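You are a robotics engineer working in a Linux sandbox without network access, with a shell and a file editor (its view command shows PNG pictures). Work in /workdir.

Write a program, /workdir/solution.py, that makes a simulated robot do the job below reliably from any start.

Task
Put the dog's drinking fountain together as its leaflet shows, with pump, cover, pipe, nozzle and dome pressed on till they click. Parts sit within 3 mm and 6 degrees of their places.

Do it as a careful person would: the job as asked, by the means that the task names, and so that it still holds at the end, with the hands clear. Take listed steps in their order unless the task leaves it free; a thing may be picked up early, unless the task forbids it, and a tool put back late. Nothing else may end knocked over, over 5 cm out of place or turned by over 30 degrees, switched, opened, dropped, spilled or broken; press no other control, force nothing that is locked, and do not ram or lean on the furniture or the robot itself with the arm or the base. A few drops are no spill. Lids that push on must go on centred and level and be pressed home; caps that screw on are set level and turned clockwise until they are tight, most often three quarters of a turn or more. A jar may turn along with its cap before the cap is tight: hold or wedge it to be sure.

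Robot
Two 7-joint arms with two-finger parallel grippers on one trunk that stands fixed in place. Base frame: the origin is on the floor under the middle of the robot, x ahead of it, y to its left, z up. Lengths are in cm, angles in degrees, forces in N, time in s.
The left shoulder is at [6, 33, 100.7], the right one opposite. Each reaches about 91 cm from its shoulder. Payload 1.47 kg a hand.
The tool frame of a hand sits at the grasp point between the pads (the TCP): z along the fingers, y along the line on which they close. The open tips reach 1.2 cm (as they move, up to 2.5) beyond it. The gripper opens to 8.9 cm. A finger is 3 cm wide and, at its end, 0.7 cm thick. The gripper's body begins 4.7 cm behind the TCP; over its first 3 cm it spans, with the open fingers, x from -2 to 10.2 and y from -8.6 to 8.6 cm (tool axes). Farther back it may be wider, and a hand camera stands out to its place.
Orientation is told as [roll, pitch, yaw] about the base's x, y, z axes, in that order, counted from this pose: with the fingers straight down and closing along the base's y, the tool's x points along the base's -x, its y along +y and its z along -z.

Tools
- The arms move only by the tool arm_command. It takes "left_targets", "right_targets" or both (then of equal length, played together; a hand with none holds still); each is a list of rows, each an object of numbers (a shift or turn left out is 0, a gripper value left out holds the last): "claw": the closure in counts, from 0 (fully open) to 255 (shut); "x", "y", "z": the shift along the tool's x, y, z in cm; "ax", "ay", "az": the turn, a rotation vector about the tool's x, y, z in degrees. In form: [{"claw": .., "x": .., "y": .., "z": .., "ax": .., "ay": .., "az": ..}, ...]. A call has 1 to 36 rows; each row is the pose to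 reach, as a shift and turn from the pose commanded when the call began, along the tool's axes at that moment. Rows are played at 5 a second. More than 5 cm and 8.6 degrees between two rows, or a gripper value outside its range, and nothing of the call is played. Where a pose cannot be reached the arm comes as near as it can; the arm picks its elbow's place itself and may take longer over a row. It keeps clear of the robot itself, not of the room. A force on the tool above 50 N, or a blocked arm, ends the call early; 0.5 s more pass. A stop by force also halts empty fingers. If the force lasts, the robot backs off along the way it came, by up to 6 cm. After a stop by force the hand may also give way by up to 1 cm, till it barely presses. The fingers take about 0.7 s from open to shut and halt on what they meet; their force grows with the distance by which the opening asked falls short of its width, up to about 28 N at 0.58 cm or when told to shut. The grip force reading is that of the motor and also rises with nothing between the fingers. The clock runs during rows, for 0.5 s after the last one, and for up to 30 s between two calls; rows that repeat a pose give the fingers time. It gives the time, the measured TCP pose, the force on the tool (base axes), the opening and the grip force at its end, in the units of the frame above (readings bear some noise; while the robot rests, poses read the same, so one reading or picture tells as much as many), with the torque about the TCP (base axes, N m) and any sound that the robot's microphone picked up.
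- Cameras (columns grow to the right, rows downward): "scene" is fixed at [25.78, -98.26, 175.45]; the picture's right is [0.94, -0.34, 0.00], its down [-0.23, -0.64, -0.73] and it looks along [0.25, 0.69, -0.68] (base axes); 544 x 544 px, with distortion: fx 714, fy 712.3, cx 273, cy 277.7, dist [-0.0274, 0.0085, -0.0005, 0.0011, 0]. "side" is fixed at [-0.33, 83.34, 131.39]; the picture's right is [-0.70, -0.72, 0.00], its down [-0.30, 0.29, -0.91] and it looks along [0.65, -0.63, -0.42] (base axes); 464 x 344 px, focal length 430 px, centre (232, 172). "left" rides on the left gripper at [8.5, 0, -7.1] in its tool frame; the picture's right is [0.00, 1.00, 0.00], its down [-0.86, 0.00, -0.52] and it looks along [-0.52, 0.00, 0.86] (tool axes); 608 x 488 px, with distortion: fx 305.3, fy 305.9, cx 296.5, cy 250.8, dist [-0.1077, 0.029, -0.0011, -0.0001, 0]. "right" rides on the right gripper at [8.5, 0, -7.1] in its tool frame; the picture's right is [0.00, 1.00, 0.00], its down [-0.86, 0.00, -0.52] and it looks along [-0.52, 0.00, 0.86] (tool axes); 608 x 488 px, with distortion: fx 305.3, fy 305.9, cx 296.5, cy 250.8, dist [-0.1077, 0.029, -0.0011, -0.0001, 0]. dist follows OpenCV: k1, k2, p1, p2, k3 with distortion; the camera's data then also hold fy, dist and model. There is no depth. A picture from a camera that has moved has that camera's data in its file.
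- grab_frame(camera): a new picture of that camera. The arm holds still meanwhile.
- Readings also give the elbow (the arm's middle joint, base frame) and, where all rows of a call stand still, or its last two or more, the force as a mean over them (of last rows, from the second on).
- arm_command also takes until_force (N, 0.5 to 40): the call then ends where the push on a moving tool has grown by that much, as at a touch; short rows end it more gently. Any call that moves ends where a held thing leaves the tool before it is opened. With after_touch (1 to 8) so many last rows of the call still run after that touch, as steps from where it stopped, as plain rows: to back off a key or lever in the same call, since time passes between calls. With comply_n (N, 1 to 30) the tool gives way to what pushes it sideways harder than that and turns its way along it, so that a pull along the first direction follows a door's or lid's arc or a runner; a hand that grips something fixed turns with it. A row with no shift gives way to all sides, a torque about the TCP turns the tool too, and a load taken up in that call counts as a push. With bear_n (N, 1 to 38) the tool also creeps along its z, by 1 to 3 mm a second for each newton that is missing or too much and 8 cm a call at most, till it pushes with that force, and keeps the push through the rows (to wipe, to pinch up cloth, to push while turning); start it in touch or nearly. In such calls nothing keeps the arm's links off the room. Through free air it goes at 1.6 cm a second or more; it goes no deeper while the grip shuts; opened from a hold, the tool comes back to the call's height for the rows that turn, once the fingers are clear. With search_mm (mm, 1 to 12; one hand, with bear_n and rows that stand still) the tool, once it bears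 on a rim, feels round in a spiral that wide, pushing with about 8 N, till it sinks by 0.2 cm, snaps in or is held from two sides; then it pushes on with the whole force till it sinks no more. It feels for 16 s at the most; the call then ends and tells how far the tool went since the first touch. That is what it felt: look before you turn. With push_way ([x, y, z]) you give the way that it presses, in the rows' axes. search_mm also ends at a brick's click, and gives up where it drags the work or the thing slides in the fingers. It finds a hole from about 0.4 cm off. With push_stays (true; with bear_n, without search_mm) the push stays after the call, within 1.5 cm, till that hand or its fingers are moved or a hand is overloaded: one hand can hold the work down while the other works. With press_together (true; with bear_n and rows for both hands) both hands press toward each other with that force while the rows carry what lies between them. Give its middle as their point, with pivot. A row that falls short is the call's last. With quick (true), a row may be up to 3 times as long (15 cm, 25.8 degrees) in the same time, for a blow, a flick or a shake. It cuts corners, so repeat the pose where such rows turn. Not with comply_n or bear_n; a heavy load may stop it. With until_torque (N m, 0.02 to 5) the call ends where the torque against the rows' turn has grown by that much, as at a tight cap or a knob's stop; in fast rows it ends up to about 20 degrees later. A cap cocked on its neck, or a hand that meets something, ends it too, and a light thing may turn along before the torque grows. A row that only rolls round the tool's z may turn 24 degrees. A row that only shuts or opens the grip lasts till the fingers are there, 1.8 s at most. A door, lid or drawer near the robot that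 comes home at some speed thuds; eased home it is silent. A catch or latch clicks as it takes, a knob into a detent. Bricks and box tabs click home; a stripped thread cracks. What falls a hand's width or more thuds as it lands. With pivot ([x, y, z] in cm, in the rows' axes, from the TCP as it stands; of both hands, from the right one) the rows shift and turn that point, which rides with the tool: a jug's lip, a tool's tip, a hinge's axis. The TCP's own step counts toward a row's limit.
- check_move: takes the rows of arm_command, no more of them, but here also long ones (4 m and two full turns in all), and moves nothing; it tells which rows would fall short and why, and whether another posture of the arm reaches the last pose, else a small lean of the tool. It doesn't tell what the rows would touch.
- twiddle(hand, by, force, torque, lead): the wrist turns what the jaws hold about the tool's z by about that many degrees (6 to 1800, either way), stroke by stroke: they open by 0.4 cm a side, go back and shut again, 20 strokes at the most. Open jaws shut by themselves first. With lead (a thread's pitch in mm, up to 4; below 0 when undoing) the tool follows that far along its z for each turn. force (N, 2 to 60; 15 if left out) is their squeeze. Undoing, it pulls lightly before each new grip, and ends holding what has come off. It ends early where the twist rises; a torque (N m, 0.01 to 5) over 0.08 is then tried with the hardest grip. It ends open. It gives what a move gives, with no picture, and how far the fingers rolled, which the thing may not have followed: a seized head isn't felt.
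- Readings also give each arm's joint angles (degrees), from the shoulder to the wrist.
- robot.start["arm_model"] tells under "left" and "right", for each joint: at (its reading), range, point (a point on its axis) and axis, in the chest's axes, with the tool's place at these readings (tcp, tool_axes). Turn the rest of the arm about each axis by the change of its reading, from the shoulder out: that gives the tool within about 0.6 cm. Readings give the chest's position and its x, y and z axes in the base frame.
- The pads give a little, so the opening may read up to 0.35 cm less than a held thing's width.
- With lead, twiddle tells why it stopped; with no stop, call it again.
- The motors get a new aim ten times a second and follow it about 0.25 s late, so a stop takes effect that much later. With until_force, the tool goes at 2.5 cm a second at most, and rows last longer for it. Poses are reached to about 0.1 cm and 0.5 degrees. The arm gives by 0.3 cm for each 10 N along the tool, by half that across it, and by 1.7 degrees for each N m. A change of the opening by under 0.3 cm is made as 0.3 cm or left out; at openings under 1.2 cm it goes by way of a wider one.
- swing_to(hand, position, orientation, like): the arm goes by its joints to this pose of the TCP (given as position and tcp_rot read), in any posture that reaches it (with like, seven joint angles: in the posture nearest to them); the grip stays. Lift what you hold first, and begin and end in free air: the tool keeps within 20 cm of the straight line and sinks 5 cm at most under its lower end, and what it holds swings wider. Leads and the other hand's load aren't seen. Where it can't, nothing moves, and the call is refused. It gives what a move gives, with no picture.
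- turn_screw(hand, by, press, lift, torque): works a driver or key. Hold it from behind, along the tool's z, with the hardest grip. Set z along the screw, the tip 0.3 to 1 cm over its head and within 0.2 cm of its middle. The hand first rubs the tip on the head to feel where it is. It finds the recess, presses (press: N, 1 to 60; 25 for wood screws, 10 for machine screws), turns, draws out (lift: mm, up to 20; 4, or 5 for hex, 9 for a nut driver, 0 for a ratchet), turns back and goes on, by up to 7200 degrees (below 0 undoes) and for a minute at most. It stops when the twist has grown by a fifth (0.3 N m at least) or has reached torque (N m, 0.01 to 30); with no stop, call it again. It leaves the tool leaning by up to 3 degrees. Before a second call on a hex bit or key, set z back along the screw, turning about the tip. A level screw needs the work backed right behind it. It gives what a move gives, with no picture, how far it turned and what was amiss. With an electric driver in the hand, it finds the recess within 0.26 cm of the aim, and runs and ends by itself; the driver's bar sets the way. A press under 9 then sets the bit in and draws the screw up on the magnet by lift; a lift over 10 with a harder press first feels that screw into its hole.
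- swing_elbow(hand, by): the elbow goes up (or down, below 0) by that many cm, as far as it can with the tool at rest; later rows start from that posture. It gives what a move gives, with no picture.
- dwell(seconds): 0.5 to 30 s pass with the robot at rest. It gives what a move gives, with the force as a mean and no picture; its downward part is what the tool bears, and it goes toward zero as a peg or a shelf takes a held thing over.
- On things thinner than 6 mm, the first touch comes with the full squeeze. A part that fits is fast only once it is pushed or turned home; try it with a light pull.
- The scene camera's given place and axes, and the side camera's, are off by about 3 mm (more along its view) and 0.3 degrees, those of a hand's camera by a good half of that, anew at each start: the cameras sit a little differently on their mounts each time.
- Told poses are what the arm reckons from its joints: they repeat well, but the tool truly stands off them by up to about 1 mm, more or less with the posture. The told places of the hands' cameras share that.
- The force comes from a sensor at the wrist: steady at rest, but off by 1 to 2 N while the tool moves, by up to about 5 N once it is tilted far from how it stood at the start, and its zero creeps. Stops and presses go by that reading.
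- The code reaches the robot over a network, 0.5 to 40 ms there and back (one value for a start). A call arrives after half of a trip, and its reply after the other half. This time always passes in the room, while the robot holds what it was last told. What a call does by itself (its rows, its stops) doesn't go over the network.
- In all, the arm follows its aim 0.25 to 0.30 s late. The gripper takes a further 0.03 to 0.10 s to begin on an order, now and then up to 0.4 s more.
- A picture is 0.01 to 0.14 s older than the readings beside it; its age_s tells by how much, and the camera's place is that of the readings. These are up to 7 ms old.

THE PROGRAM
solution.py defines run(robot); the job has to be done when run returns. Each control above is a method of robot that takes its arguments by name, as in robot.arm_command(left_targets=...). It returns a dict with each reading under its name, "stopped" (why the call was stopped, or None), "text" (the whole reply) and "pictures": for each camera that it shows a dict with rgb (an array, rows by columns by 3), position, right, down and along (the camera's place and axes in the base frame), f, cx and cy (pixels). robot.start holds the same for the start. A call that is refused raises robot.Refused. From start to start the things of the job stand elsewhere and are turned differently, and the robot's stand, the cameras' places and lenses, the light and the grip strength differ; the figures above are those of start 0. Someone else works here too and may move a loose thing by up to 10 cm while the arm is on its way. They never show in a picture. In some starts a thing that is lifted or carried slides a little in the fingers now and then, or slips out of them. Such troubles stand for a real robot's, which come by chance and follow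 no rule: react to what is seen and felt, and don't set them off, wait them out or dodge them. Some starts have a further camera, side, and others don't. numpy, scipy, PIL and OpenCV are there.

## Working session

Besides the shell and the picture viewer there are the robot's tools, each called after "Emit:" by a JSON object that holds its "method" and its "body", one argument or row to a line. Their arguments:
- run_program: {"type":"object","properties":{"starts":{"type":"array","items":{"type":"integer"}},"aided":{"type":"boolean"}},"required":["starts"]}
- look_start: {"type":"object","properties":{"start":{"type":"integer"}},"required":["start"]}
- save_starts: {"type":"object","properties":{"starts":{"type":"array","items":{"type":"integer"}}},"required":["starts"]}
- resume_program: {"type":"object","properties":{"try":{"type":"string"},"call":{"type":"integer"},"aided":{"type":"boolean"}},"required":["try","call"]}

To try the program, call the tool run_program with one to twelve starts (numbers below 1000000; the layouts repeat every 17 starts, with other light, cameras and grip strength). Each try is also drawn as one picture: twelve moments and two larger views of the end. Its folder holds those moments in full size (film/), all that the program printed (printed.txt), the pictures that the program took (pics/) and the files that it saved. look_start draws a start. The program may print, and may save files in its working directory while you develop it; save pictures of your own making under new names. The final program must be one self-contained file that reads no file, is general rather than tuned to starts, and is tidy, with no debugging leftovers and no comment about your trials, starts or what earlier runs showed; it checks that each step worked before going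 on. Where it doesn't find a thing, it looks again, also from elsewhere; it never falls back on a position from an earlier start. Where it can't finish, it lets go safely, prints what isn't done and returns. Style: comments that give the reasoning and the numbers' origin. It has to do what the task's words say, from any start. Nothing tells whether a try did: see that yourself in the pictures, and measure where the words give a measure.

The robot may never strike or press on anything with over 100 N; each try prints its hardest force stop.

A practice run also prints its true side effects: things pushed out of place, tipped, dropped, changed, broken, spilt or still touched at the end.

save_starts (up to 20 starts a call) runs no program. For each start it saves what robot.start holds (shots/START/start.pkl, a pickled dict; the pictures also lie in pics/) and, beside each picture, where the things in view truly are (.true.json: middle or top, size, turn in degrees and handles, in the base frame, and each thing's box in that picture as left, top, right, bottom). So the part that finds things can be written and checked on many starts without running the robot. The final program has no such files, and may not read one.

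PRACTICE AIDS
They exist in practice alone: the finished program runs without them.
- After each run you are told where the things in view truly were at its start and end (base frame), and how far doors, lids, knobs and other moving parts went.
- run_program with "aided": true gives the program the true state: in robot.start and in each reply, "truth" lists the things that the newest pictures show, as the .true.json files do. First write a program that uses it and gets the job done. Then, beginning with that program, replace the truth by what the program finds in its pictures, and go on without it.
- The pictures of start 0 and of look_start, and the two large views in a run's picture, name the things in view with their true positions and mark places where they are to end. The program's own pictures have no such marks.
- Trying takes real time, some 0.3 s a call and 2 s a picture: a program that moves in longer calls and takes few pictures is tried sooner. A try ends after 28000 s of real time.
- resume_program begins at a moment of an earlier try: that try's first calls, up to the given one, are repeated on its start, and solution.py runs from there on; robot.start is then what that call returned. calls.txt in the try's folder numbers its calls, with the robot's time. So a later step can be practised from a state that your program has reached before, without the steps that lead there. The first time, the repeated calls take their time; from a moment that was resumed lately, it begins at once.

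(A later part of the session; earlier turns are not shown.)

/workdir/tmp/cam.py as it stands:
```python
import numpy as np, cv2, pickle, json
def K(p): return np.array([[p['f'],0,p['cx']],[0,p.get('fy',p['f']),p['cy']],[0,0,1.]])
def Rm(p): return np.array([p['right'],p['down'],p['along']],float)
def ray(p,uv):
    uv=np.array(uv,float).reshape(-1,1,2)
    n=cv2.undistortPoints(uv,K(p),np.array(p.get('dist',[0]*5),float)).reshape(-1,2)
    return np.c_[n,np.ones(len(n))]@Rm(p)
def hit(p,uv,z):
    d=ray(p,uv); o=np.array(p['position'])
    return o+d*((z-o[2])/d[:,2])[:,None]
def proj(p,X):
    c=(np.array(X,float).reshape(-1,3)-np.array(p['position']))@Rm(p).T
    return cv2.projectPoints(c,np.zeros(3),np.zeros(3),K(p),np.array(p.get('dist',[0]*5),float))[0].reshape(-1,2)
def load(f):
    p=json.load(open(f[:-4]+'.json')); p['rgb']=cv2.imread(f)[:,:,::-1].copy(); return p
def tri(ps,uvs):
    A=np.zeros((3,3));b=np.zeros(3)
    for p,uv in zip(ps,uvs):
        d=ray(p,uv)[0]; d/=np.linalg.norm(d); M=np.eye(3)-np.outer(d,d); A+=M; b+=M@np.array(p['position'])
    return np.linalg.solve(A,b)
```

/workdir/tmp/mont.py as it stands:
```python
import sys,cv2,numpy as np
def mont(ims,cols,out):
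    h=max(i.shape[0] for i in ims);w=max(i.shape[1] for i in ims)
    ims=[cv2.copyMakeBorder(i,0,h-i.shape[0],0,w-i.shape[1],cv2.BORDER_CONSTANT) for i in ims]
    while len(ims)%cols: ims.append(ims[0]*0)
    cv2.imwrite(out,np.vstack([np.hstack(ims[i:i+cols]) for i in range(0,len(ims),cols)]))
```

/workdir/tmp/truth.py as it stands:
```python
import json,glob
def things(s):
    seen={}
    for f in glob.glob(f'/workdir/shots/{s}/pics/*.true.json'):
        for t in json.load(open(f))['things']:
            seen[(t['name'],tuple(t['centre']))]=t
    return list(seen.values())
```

View /workdir/start0/pics/000_scene.png

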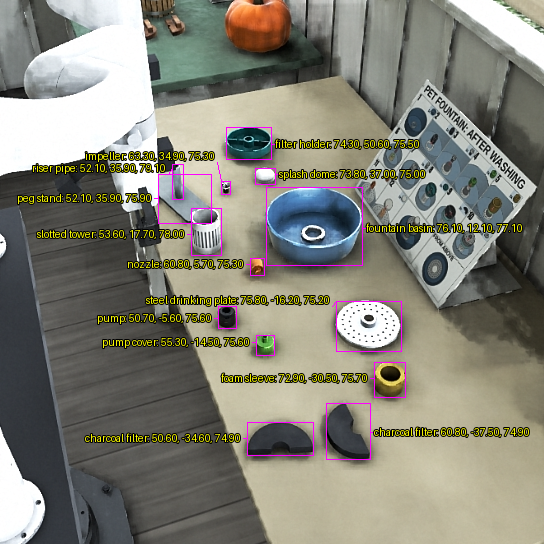

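```bash
cd /workdir; ls runs/004_start0/pics | grep png | tr '\n' ' '; echo; ls runs/005_start0/pics | grep png | tr '\n' ' '; echo; ls runs/007_start8/pics | grep png | tr '\n' ' '; echo; ls runs/009_start8/pics | grep png | tr '\n' ' '; cat > tmp/m1.py <<'E'
import sys,glob,cv2
sys.path.insert(0,'tmp')
from mont import mont
fs=sorted(f for f in glob.glob('runs/004_start0/pics/*.png') if 'left' in f or 'right' in f)
ims=[cv2.imread(f)[100:400,150:450] for f in fs]
for i,f in zip(ims,fs): cv2.putText(i,f.split('/')[-1][:3],(2,15),0,.5,(0,0,255),1)
mont(ims,6,'tmp/o.png')
E
python tmp/m1.py
```

```text
000_left.png 000_right.png 000_scene.png 000_side.png 056_right.png 059_right.png 064_right.png 067_right.png 072_right.png 075_right.png 080_right.png 083_right.png 088_right.png 091_right.png 098_left.png 101_left.png 106_left.png 109_left.png 113_left.png 117_left.png 121_left.png 125_left.png 129_left.png 132_left.png 137_left.png 140_left.png 145_left.png 148_left.png 
000_left.png 000_right.png 000_scene.png 000_side.png 015_right.png 020_right.png 023_left.png 025_left.png 043_right.png 048_right.png 051_left.png 053_left.png 071_right.png 076_right.png 078_left.png 081_left.png 098_right.png 103_right.png 105_left.png 108_left.png 124_left.png 129_left.png 131_right.png 134_right.png 150_left.png 154_left.png 156_right.png 159_right.png 174_left.png 179_left.png 181_right.png 183_right.png 199_left.png 203_left.png 205_right.png 208_right.png 223_left.png 228_left.png 230_right.png 232_right.png 
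000_left.png 000_right.png 000_scene.png 000_side.png 009_scene.png 012_right.png 016_right.png 021_right.png 048_right.png 051_right.png 053_scene.png 056_left.png 060_left.png 065_left.png 074_left.png 077_left.png 079_scene.png 083_right.png 086_right.png 091_right.png 124_right.png 126_right.png 129_scene.png 132_right.png 136_right.png 141_right.png 172_right.png 175_right.png 177_scene.png 180_left.png 183_left.png 188_left.png 219_left.png 221_left.png 223_scene.png 226_left.png 229_left.png 234_left.png 243_left.png 246_left.png 248_scene.png 251_left.png 254_left.png 259_left.png 268_left.png 270_left.png 
276_scene.png 277_side.png 282_right.png 284_right.png 287_right.png 291_right.png 293_right.png 298_right.png 300_right.png 305_right.png 308_right.png 310_right.png 313_right.png 316_right.png 319_right.png 323_right.png 329_right.png 331_right.png 
```

View /workdir/tmp/o.png

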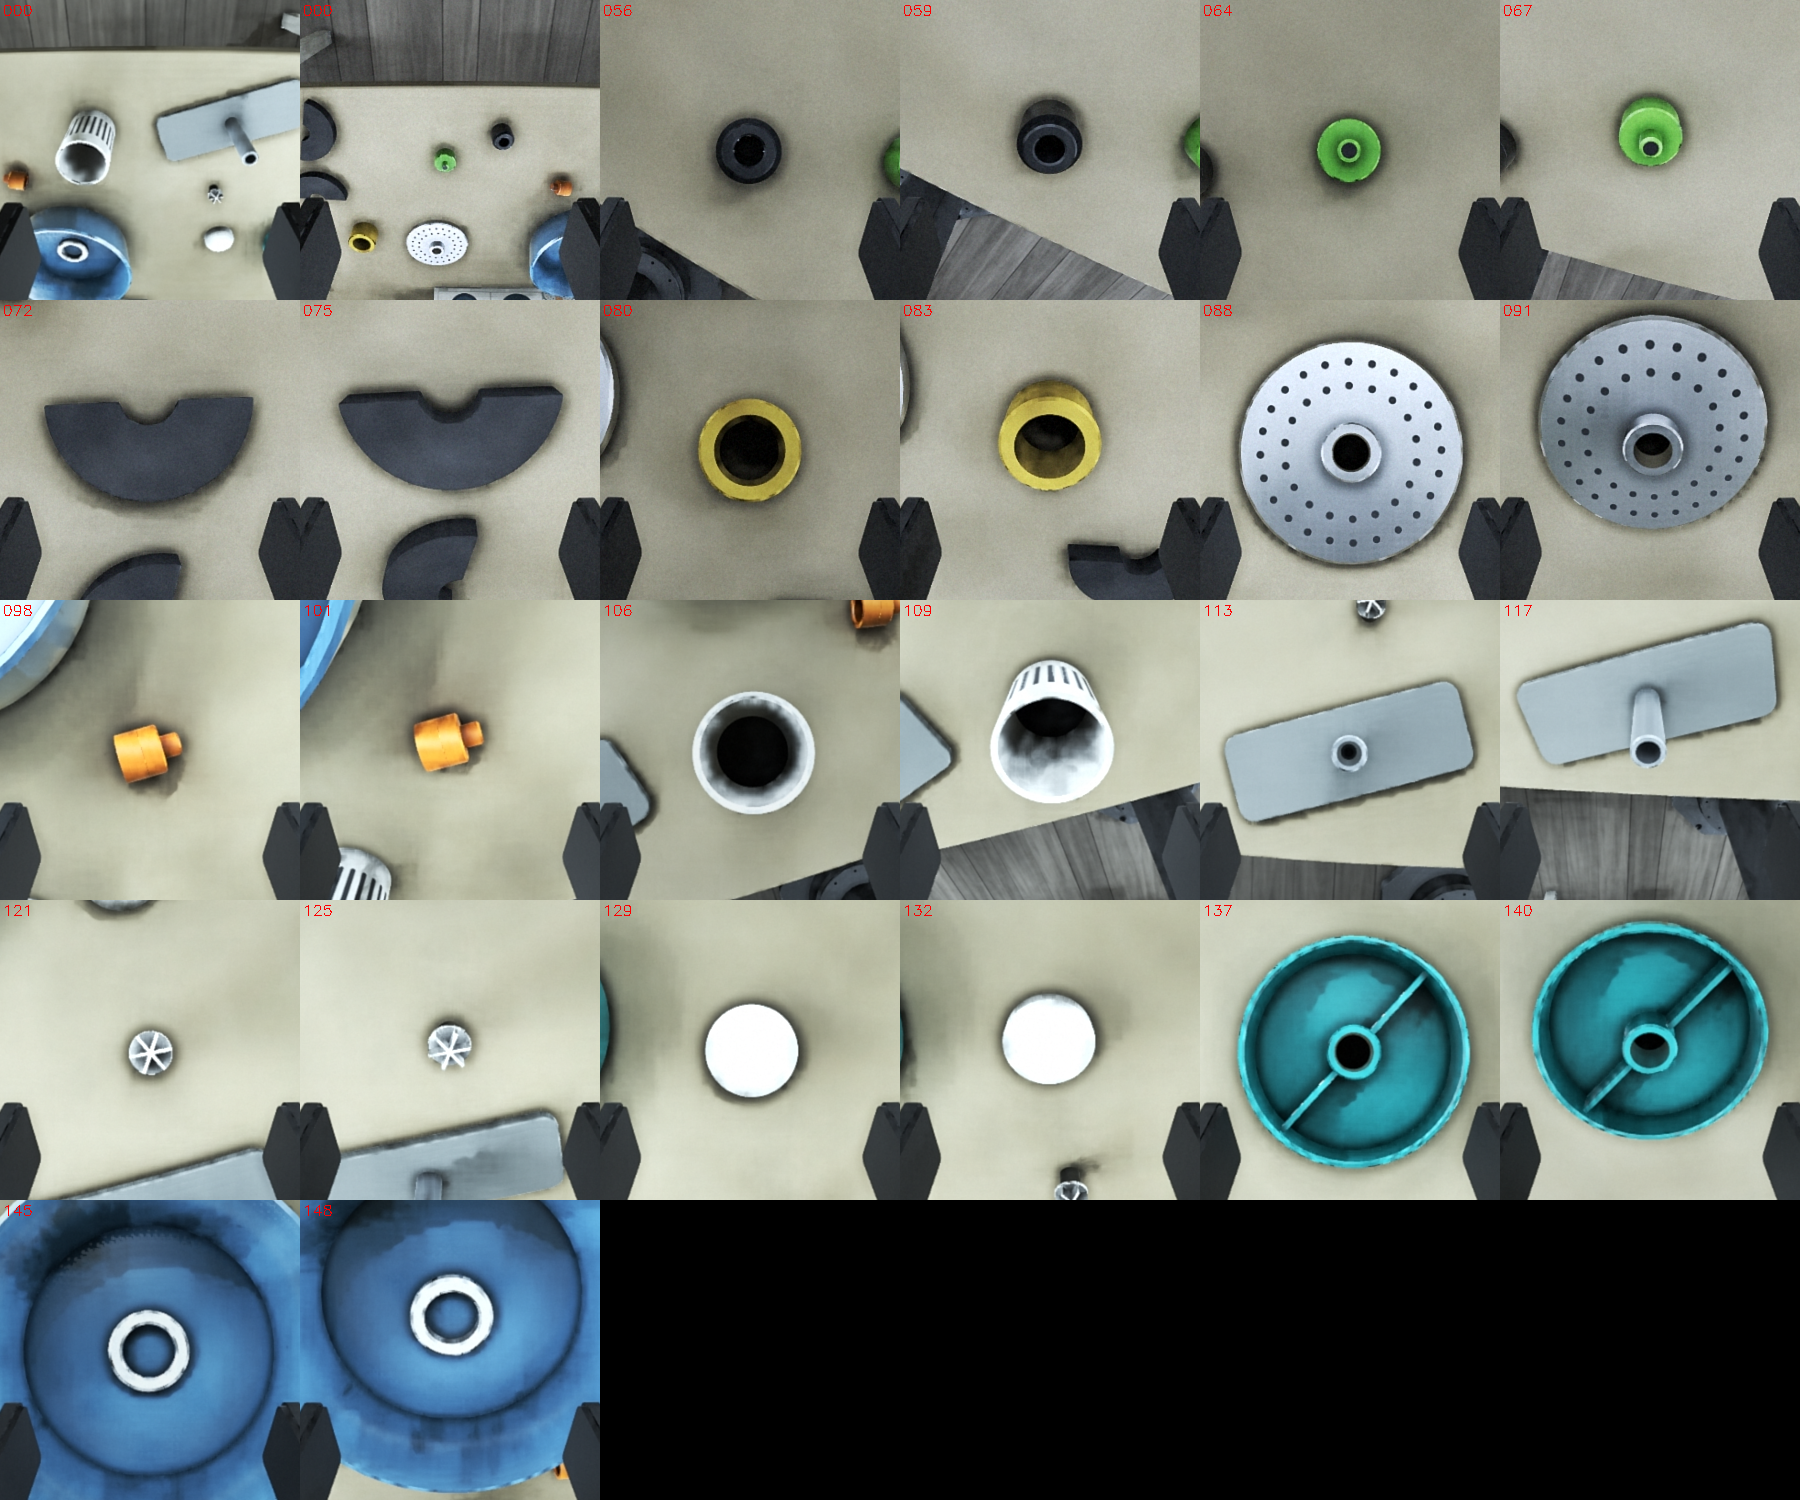

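```bash
cd /workdir; cat > tmp/m1.py <<'E'
import sys,glob,cv2
sys.path.insert(0,'tmp')
from mont import mont
fs=sorted(f for f in glob.glob('runs/005_start0/pics/*.png') if ('left' in f or 'right' in f) and '/000' not in f)
ims=[]
for k,f in enumerate(fs):
    im=cv2.imread(f)
    ims.append((im[230:450,190:410] if k%4<2 else im[140:360,190:410]).copy())
for i,f in zip(ims,fs): cv2.putText(i,f.split('/')[-1][:3],(2,15),0,.5,(0,0,255),1)
mont(ims,8,'tmp/o.png')
E
python tmp/m1.py
```

```text
(no output)
```

View /workdir/tmp/o.png

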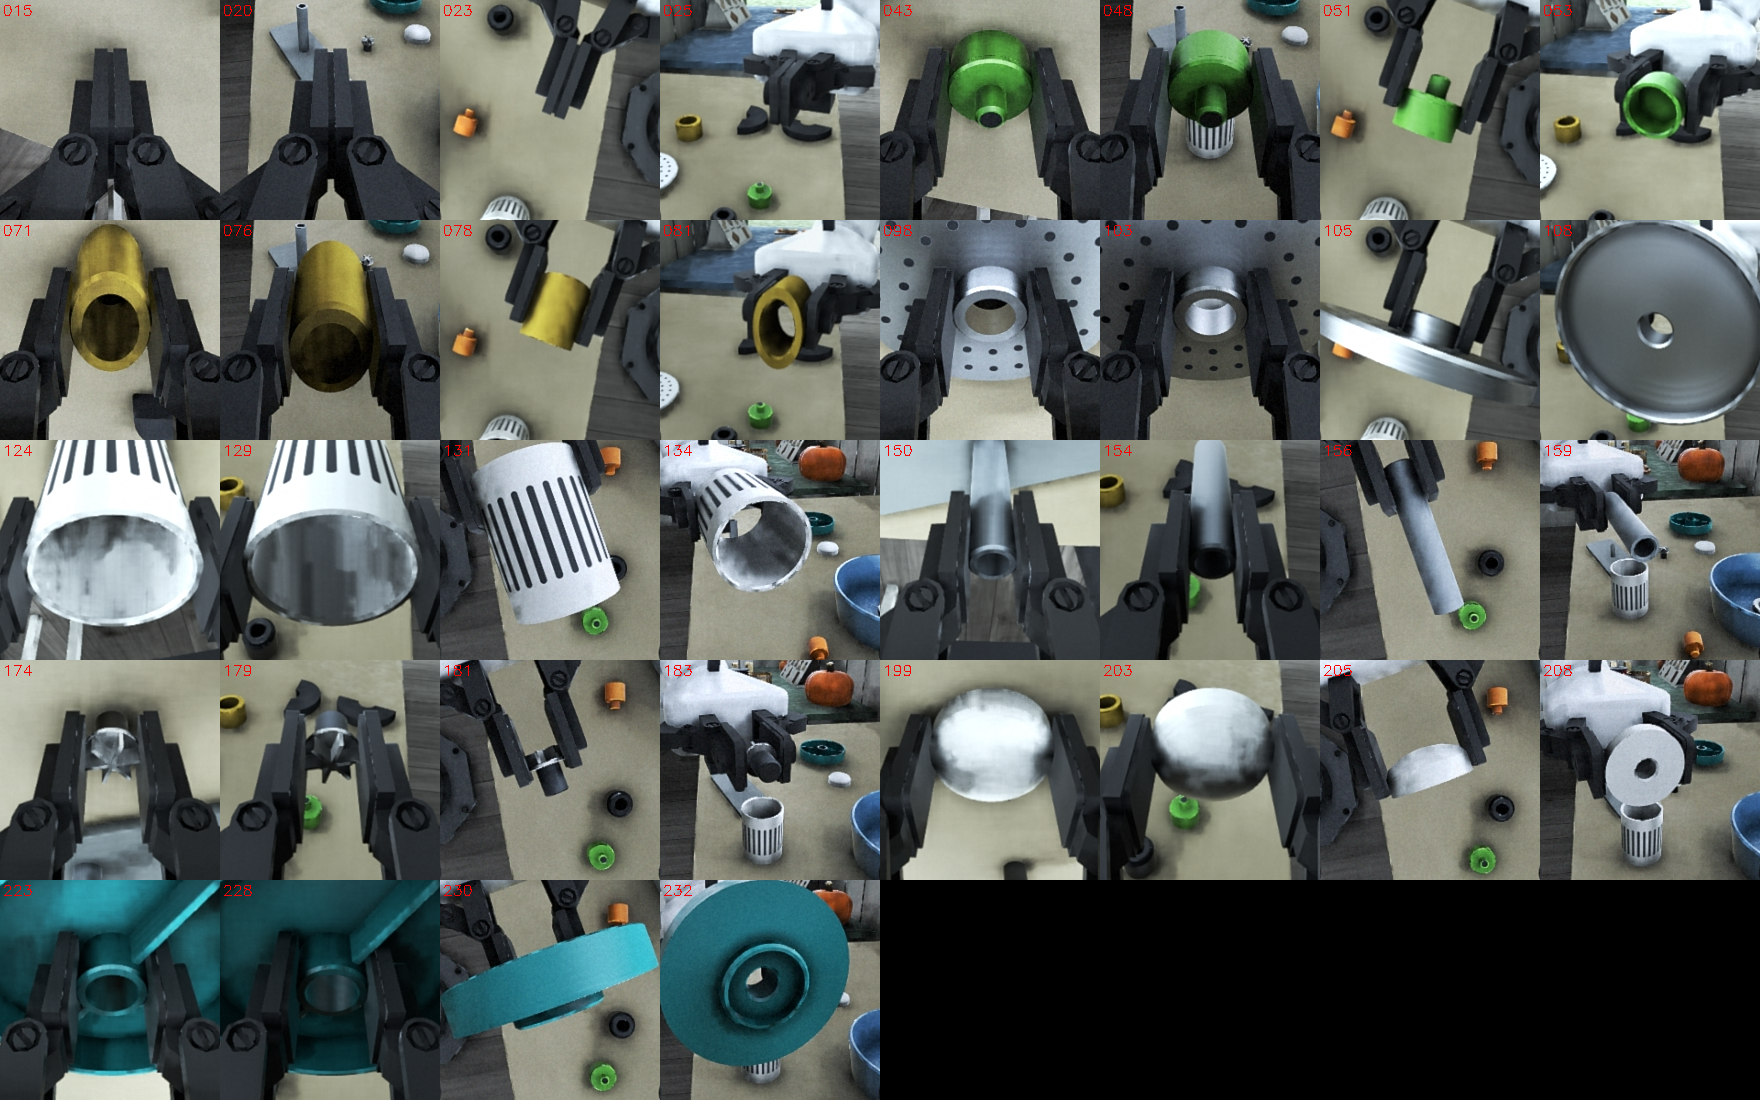

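```bash
cd /workdir; sed -n '/^def run/,$p' runs/007_start8/solution.py; cat > tmp/m2.py <<'E'
import sys,glob,cv2,pickle,numpy as np
sys.path.insert(0,'tmp')
from mont import mont
ims=[]
for s in (3,7):
    D=pickle.load(open(f'runs/010_start{s}/shots.pkl','rb'))
    for d in D:
        if d['tag'] in('survey','fountain basin','nozzle'): ims.append(d['pic']['rgb'][:,:,::-1].copy())
print(D[0]['pic'].keys(), D[0]['truth'][0], [t['name'] for t in D[0]['truth']])
mont(ims[:9],3,'tmp/o.png')
E
python tmp/m2.py
```

```text
def run(robot):
    b=Bot(robot)
    for h in ('left','right'):
        b.move(h,[45,30 if h=='left' else -30,105])
        b.flip(h)
    for n,h,w,z,tilt,z0,cl in (('pump','right',3.4,1.5,0,76,255),('impeller','left',2.2,1.6,0,78,255),('pump cover','right',3.4,.5,12,78.5,255),('foam sleeve','right',5.2,1.5,0,79.5,claw(4.5)),
                    ('riser pipe','left',1.8,6,10,81,255),('slotted tower','left',6,5.5,10,80,255),('filter holder','left',2.6,1.6,10,89,255)):
        print('=====',n)
        b.pic('scene')
        for k in range(2):
            t=b.truth[n]; c=np.array(t['centre']); c[2]=t['foot_top_z'][0]+z+low(w,tilt); a=azim(h,c)
            if n=='filter holder': a=(t['yaw']-a+90)%180-90+a
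            R=pose(a,tilt)
            b.move(h,[c[0],c[1],92],R,claw=claw(w+1.5))
            b.move(h,c+[0,0,4]); b.pic(h)
            if np.linalg.norm(np.array(b.truth[n]['centre'][:2])-c[:2])<.2: break
        b.move(h,c,step=1)
        b.grip(h,cl); b.pic(h)
        off=b.P(h)-[*t['centre'][:2],t['foot_top_z'][0]]
        b.move(h,[c[0],c[1],97])
        B=np.array(b.truth['fountain basin']['centre']); a2=azim(h,B); off=Rz(a2-a)@off
        b.move(h,np.r_[B[:2],max(z0+1,90)]+off,pose(a2,tilt))
        b.move(h,np.r_[B[:2],z0+2]+off); b.pic(h)
        b.move(h,np.r_[B[:2],z0]+off,step=1)
        print('off',off)
        b.move(h,np.r_[B[:2],73]+off,step=.5,until_force=3)
        short(b,h,'touch foot=%.2f'%(b.P(h)[2]-off[2]))
        for k in range(25):
            o=nudge(b,h,[0,0,-.15]); short(b,h,'foot=%.2f'%(b.P(h)[2]-off[2]))
            if o['stopped'] or o[h+'_ft_force'][2]>(38 if n in('pump','pump cover','riser pipe') else 8): break
        b.move(h,b.P(h),until_force=5) if 0 else None
        b.grip(h,claw(w+1.2)); b.pic(h)
        print(b.truth[n],b.truth['fountain basin'])
        b.move(h,[*b.P(h)[:2],97]);b.pic(h)
        print(b.truth[n])
        b.move(h,[48,30 if h=='left' else -30,102],pose(0,0))
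dict_keys(['position', 'right', 'down', 'along', 'f', 'cx', 'cy', 'fy', 'dist', 'model', 'age_s', 'rgb']) {'name': 'fountain basin', 'centre': [66.9, 9.6, 77.1], 'size': [20.8, 20.5, 6.3], 'yaw': -84.0, 'tilt': 0, 'foot_top_z': [74.0, 80.3]} ['fountain basin', 'impeller', 'foam sleeve', 'slotted tower', 'filter holder', 'charcoal filter', 'charcoal filter', 'steel drinking plate', 'pump', 'pump cover', 'riser pipe', 'nozzle', 'splash dome', 'peg stand', 'fountain leaflet']
```

View /workdir/tmp/o.png

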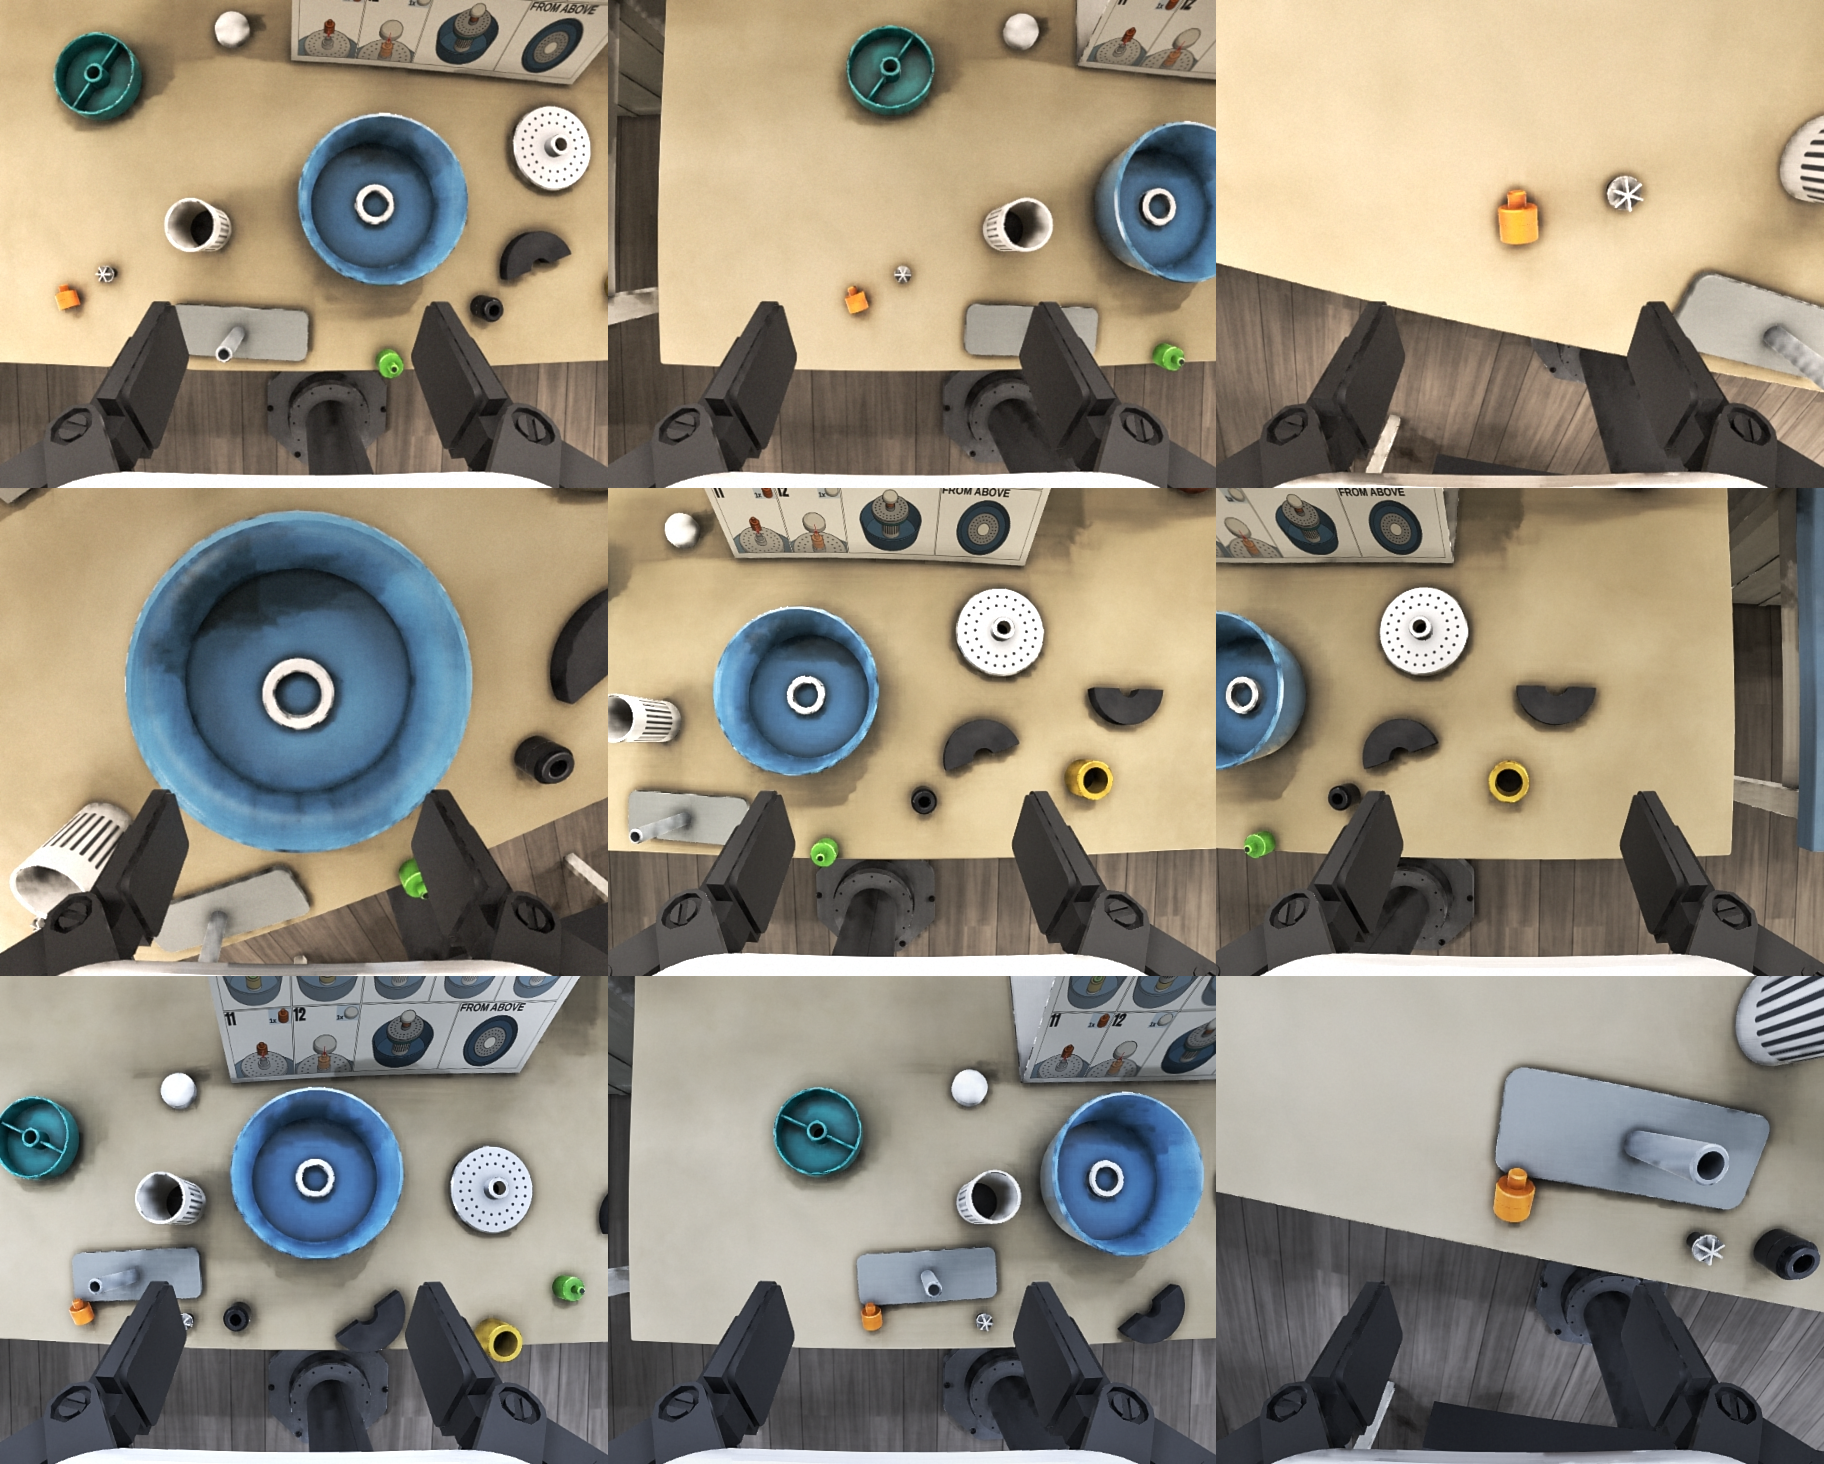

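```bash
mkdir -p /workdir/src; cd /workdir; cat > src/a_geometry.py <<'E'
import itertools
from dataclasses import dataclass, field

import cv2
import numpy as np
from scipy import ndimage
from scipy.spatial.transform import Rotation

# ---------------------------------------------------------------------------------------------
# Poses are 4 x 4 matrices in the base frame; lengths are in cm and angles in degrees.
# ---------------------------------------------------------------------------------------------

X, Y, Z = np.eye(3)


def shift(*by):
    pose = np.eye(4)
    pose[:3, 3] = by
    return pose


def turn(vector):
    """The rotation about `vector` by its length."""
    pose = np.eye(4)
    pose[:3, :3] = Rotation.from_rotvec(vector, degrees=True).as_matrix()
    return pose


def place_of(pose):
    return pose[:3, 3]


def carry(pose, points):
    return points @ pose[:3, :3].T + pose[:3, 3]


def inverse(pose):
    return np.linalg.inv(pose)


def rotation_of(pose):
    return Rotation.from_matrix(pose[:3, :3]).as_rotvec(degrees=True)


def length(vectors):
    return np.linalg.norm(vectors, axis=-1)


def unit(vectors):
    return vectors / np.maximum(length(vectors), 1e-9)[..., None]


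def apart(a, b):
    """The level distance between two places."""
    return length(np.asarray(a)[..., :2] - np.asarray(b)[..., :2])


def bearing(vector):
    return np.degrees(np.arctan2(vector[1], vector[0]))


def heading(angle):
    return np.array([np.cos(np.radians(angle)), np.sin(np.radians(angle)), 0.0])


def wrap(angle, period=360):
    return (angle + period / 2) % period - period / 2


def angle_between(a, b):
    return np.degrees(np.arccos(np.clip(unit(a) @ unit(b), -1, 1)))


def tipping(a, b):
    """The smallest rotation that takes direction a to direction b."""
    return turn(unit(np.cross(a, b)) * angle_between(a, b))


def arc(radius, first, last, count):
    return [tuple(radius * heading(a)[:2]) for a in np.linspace(first, last, count)]


def rounded(width, depth, radius):
    """The outline of a rectangle about the origin, with rounded corners."""
    inner = np.array([width, depth]) / 2 - radius
    return [tuple(inner * np.sign(heading(a + 45)[:2]) + point)
            for a in range(0, 360, 90) for point in arc(radius, a, a + 90, 4)]


# ---------------------------------------------------------------------------------------------
# Solids. Each tells what lies inside it, which edges an eye sees on it, and points of its skin.
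# ---------------------------------------------------------------------------------------------

class Outline:
    """A counter-clockwise polygon from which a solid is swept."""
    CELL = 0.02

    def __init__(self, corners):
        self.corners = np.array(corners, float)
        self.sides = np.roll(self.corners, -1, 0) - self.corners
        self.normals = unit(self.sides)[:, ::-1] * [1, -1]
        before, after = unit(np.roll(self.sides, 1, 0)), unit(self.sides)
        self.bends = np.degrees(np.arctan2(before[:, 0] * after[:, 1] - before[:, 1] * after[:, 0],
                                           (before * after).sum(1)))
        self.origin = self.corners.min(0) - 5 * self.CELL
        cells = np.round((self.corners - self.origin) / self.CELL).astype(np.int32)
        filled = cv2.fillPoly(np.zeros(cells.max(0)[::-1] + 5, np.uint8), [cells], 1)
        # Shrunk a little, so that a line of sight may graze the solid.
        self.filled = cv2.erode(filled, np.ones((5, 5), np.uint8)) > 0

    def holds(self, a, b):
        rows, columns = self.filled.shape
        return self.filled[np.clip(((b - self.origin[1]) / self.CELL + 0.5).astype(int), 0, rows - 1),
                           np.clip(((a - self.origin[0]) / self.CELL + 0.5).astype(int), 0, columns - 1)]

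    def walk(self, step):
        """Points along the outline, and the side that each lies on."""
        counts = np.ceil(length(self.sides) / step).astype(int)
        side = np.repeat(np.arange(len(counts)), counts)
        share = np.concatenate([(np.arange(n) + 0.5) / n for n in counts])
        return self.corners[side] + share[:, None] * self.sides[side], side


class Solid:
    """Its ridges are rows of: point, direction, and the normals of the two faces that meet."""
    STEP = 0.3

    def edges(self, eye):
        """Points and directions of the edges that face the eye, and which are contours."""
        points, directions, first, second = self.ridges.transpose(1, 0, 2)
        facing = [((eye - points) * normals).sum(1) > 0 for normals in (first, second)]
        contour = facing[0] != facing[1]
        shown = contour | facing[0] & ((first * second).sum(1) < 0.7)
        return points[shown], directions[shown], contour[shown]


class Lathe(Solid):
    """An outline of (radius, height) corners swept round the z axis."""

    def __init__(self, *corners):
        self.outline = outline = Outline(corners)
        self.ridges = np.concatenate([
            np.stack([self.ring(corner, radius), self.ring(None, radius),
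                      self.ring(outline.normals[k - 1], radius), self.ring(outline.normals[k], radius)], 1)
            for k, corner in enumerate(outline.corners) for radius in corner[:1]
            if radius > 0 and outline.bends[k] > 0])
        points, side = outline.walk(self.STEP)
        self.skin, self.normals = (
            np.concatenate([self.ring(v, r) for v, r in zip(vectors, points[:, 0]) if r > 0])
            for vectors in (points, outline.normals[side]))
        steep = (outline.normals[side, 0] > 0.1) & (points[:, 0] > 0)
        self.walls = points[steep], unit(outline.sides)[side[steep]], outline.normals[side[steep]]

    def ring(self, vector, radius):
        """A (radial, upward) vector, or the tangent, at even steps round a circle."""
        count = max(24, int(2 * np.pi * radius / self.STEP))
        angles = np.arange(count) * 2 * np.pi / count
        return self.swept((1, 0), angles + np.pi / 2) if vector is None else self.swept(vector, angles)

    @staticmethod
    def swept(vector, angles):
        radial, upward = np.transpose(vector)
        return np.stack([radial * np.cos(angles), radial * np.sin(angles), upward + 0 * angles], 1)

    def holds(self, points):
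        return self.outline.holds(np.hypot(points[..., 0], points[..., 1]), points[..., 2])

    def edges(self, eye):
        """Adds the lines along which the sight grazes the round walls."""
        points, sides, normals = self.walls
        cosine = (points[:, 0] - normals[:, 1] / normals[:, 0] * (eye[2] - points[:, 1])) / (length(eye[:2]) + 1e-6)
        grazed = np.abs(cosine) < 1
        found = [super().edges(eye)]
        for sign in (-1, 1):
            angles = np.radians(bearing(eye)) + sign * np.arccos(cosine[grazed])
            found.append((self.swept(points[grazed], angles), self.swept(sides[grazed], angles), grazed[grazed]))
        return tuple(np.concatenate(column) for column in zip(*found))


class Prism(Solid):
    """An outline of (x, y) corners drawn up from one height to another."""

    def __init__(self, corners, bottom, top):
        self.outline = outline = Outline(corners)
        self.bottom, self.top = bottom, top
        points, side = outline.walk(self.STEP)
        normals, directions = (np.c_[v, np.zeros(len(v))] for v in (outline.normals, unit(outline.sides)))
        heights = np.arange(bottom + self.STEP / 2, top, self.STEP)
        grid = np.mgrid[tuple(slice(low + self.STEP / 2, high, self.STEP) for low, high in
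                              zip(outline.corners.min(0), outline.corners.max(0)))].reshape(2, -1).T
        ends = ((bottom, -Z), (top, Z))
        self.ridges = np.array(
            [[(*p, z), directions[k], normals[k], up] for z, up in ends for p, k in zip(points, side)]
            + [[(*outline.corners[k], z), Z, normals[k - 1], normals[k]]
               for k in np.flatnonzero(outline.bends > 0) for z in heights])
        self.skin, self.normals = np.array(
            [[(*p, z), up] for z, up in ends for p in grid[outline.holds(*grid.T)]]
            + [[(*p, z), normals[k]] for z in heights for p, k in zip(points, side)]).transpose(1, 0, 2)

    def holds(self, points):
        return (self.outline.holds(points[..., 0], points[..., 1])
                & (points[..., 2] > self.bottom + 0.04) & (points[..., 2] < self.top - 0.04))


def tube(inner, outer, bottom, top):
    return Lathe((inner, bottom), (outer, bottom), (outer, top), (inner, top))


class Body:
    """Solids that move as one. Its own frame has the origin under its foot and z up."""

    def __init__(self, *solids):
        self.solids = solids
        self.skin, self.normals = (np.concatenate([getattr(s, name) for s in solids]) for name in ("skin", "normals"))
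        self.corners = np.concatenate([s.ridges[:, 0] for s in solids])
        self.height = self.corners[:, 2].max()
        self.radius = length(self.corners[:, :2]).max()
        self.middle = (self.corners.min(0) + self.corners.max(0)) / 2
        self.reach = length(self.corners - self.middle).max()

    def edges(self, eye):
        return tuple(np.concatenate(column) for column in zip(*(s.edges(eye) for s in self.solids)))

    def hides(self, points, eye):
        """Which points the body hides from the eye: the sight lines are followed through it."""
        ways = unit(eye - points)
        nearest = ((self.middle - points) * ways).sum(1)
        passing = (length(points + nearest[:, None] * ways - self.middle) < self.reach) & (nearest > -self.reach)
        steps = np.maximum(nearest[passing, None] + np.arange(-self.reach, self.reach, 0.15), 0.1)
        samples = points[passing, None] + steps[..., None] * ways[passing, None]
        hidden = np.zeros(len(points), bool)
        for solid in self.solids:
            hidden[passing] |= solid.holds(samples).any(1)
        return hidden
E
cat > tmp/measure.py <<'E'
# radial gradient profiles of the close-ups, to refine radii/heights
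import sys,cv2,numpy as np,glob
sys.path.insert(0,'tmp')
from cam import *
from truth import things
from scipy.optimize import least_squares
T=things(0)
pairs={'pump':('056_right','059_right'),'pump cover':('064_right','067_right'),'foam sleeve':('080_right','083_right'),'steel drinking plate':('088_right','091_right'),'slotted tower':('106_left','109_left'),'riser pipe':('113_left','117_left'),'impeller':('121_left','125_left'),'splash dome':('129_left','132_left'),'filter holder':('137_left','140_left'),'fountain basin':('145_left','148_left')}
ims=[]
for n,fs in pairs.items():
    t=[t for t in T if t['name']==n][0]; c=np.array(t['centre'][:2]); H=t['size'][2]; R=t['size'][0]/2; z0=t['foot_top_z'][0]
    ps=[load(f'runs/004_start0/pics/{f}.png') for f in fs]
    rs=np.arange(.2,R+.5,.02); zs=np.arange(-.3,H+.5,.04); an=np.arange(72)*np.pi/36
    # centre per picture from the strongest ring
    S=0
    for p in ps:
        g=cv2.GaussianBlur(np.sqrt(p['rgb'].astype(np.float32)),(0,0),.7)
        def resp(c,rs,zs):
            r,z,a=np.meshgrid(rs,zs,an,indexing='ij')
            uv=proj(p,np.stack([c[0]+r*np.cos(a),c[1]+r*np.sin(a),z0+z],-1)).astype(np.float32).reshape(len(rs),-1,2)
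            v=cv2.remap(g,uv[...,0],uv[...,1],cv2.INTER_LINEAR).reshape(len(rs),len(zs),len(an),3)
            return np.sqrt(np.linalg.norm(np.gradient(v,axis=0),axis=-1)).mean(-1)
        best=max(((resp(c+[dx,dy],rs[::2],np.array([H if n!='fountain basin' else 1.6])).max(),dx,dy) for dx in np.arange(-.3,.31,.04) for dy in np.arange(-.3,.31,.04)))
        print(n,np.round(best,2))
        ims.append((n,resp(c+best[1:],rs,zs),rs,zs))
import matplotlib; matplotlib.use('Agg'); import matplotlib.pyplot as plt
fig,ax=plt.subplots(4,5,figsize=(20,14))
for a,(n,S,rs,zs) in zip(ax.ravel(),ims):
    a.imshow(S.T,origin='lower',extent=[rs[0],rs[-1],zs[0],zs[-1]],aspect='auto'); a.set_title(n); a.grid(alpha=.3)
plt.tight_layout(); plt.savefig('tmp/o.png',dpi=85)
E
python tmp/measure.py
```

```text
bash:  2423 Killed                     python tmp/measure.py
```

```bash
cd /workdir; cat >> tmp/cam.py <<'E'
def proj(p,X):
    c=(np.array(X,float).reshape(-1,3)-np.array(p['position']))@Rm(p).T
    x,y=c[:,0]/c[:,2],c[:,1]/c[:,2]; k1,k2,p1,p2,k3=p.get('dist',[0]*5); r=x*x+y*y; g=1+r*(k1+r*(k2+r*k3))
    return np.stack([(x*g+2*p1*x*y+p2*(r+2*x*x))*p['f']+p['cx'],(y*g+2*p2*x*y+p1*(r+2*y*y))*p.get('fy',p['f'])+p['cy']],1)
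E
sed -i 's/an=np.arange(72)\*np.pi\/36/an=np.arange(48)*np.pi\/24/; s/zs=np.arange(-.3,H+.5,.04)/zs=np.arange(-.3,H+.5,.06)/' tmp/measure.py; python tmp/measure.py
```

```text
pump [ 1.54  0.22 -0.02]
pump [ 1.65  0.26 -0.06]
pump cover [ 1.68  0.26 -0.1 ]
pump cover [ 1.79  0.22 -0.1 ]
foam sleeve [ 1.82  0.22 -0.14]
foam sleeve [ 1.98  0.26 -0.14]
steel drinking plate [ 2.21  0.18 -0.1 ]
steel drinking plate [ 1.7   0.18 -0.1 ]
slotted tower [ 1.49  0.06 -0.06]
slotted tower [ 1.1   0.06 -0.1 ]
riser pipe [1.56 0.18 0.02]
riser pipe [1.86 0.06 0.02]
impeller [ 1.46  0.1  -0.06]
impeller [ 1.03  0.3  -0.02]
splash dome [ 1.89  0.06 -0.06]
splash dome [0.81 0.3  0.1 ]
filter holder [ 2.01  0.14 -0.02]
filter holder [ 1.74  0.18 -0.14]
fountain basin [ 1.75  0.06 -0.06]
fountain basin [ 1.59  0.1  -0.06]Traceback (most recent call last):
  File "/workdir/tmp/measure.py", line 26, in <module>
    import matplotlib; matplotlib.use('Agg'); import matplotlib.pyplot as plt
    ^^^^^^^^^^^^^^^^^
ModuleNotFoundError: No module named 'matplotlib'
```

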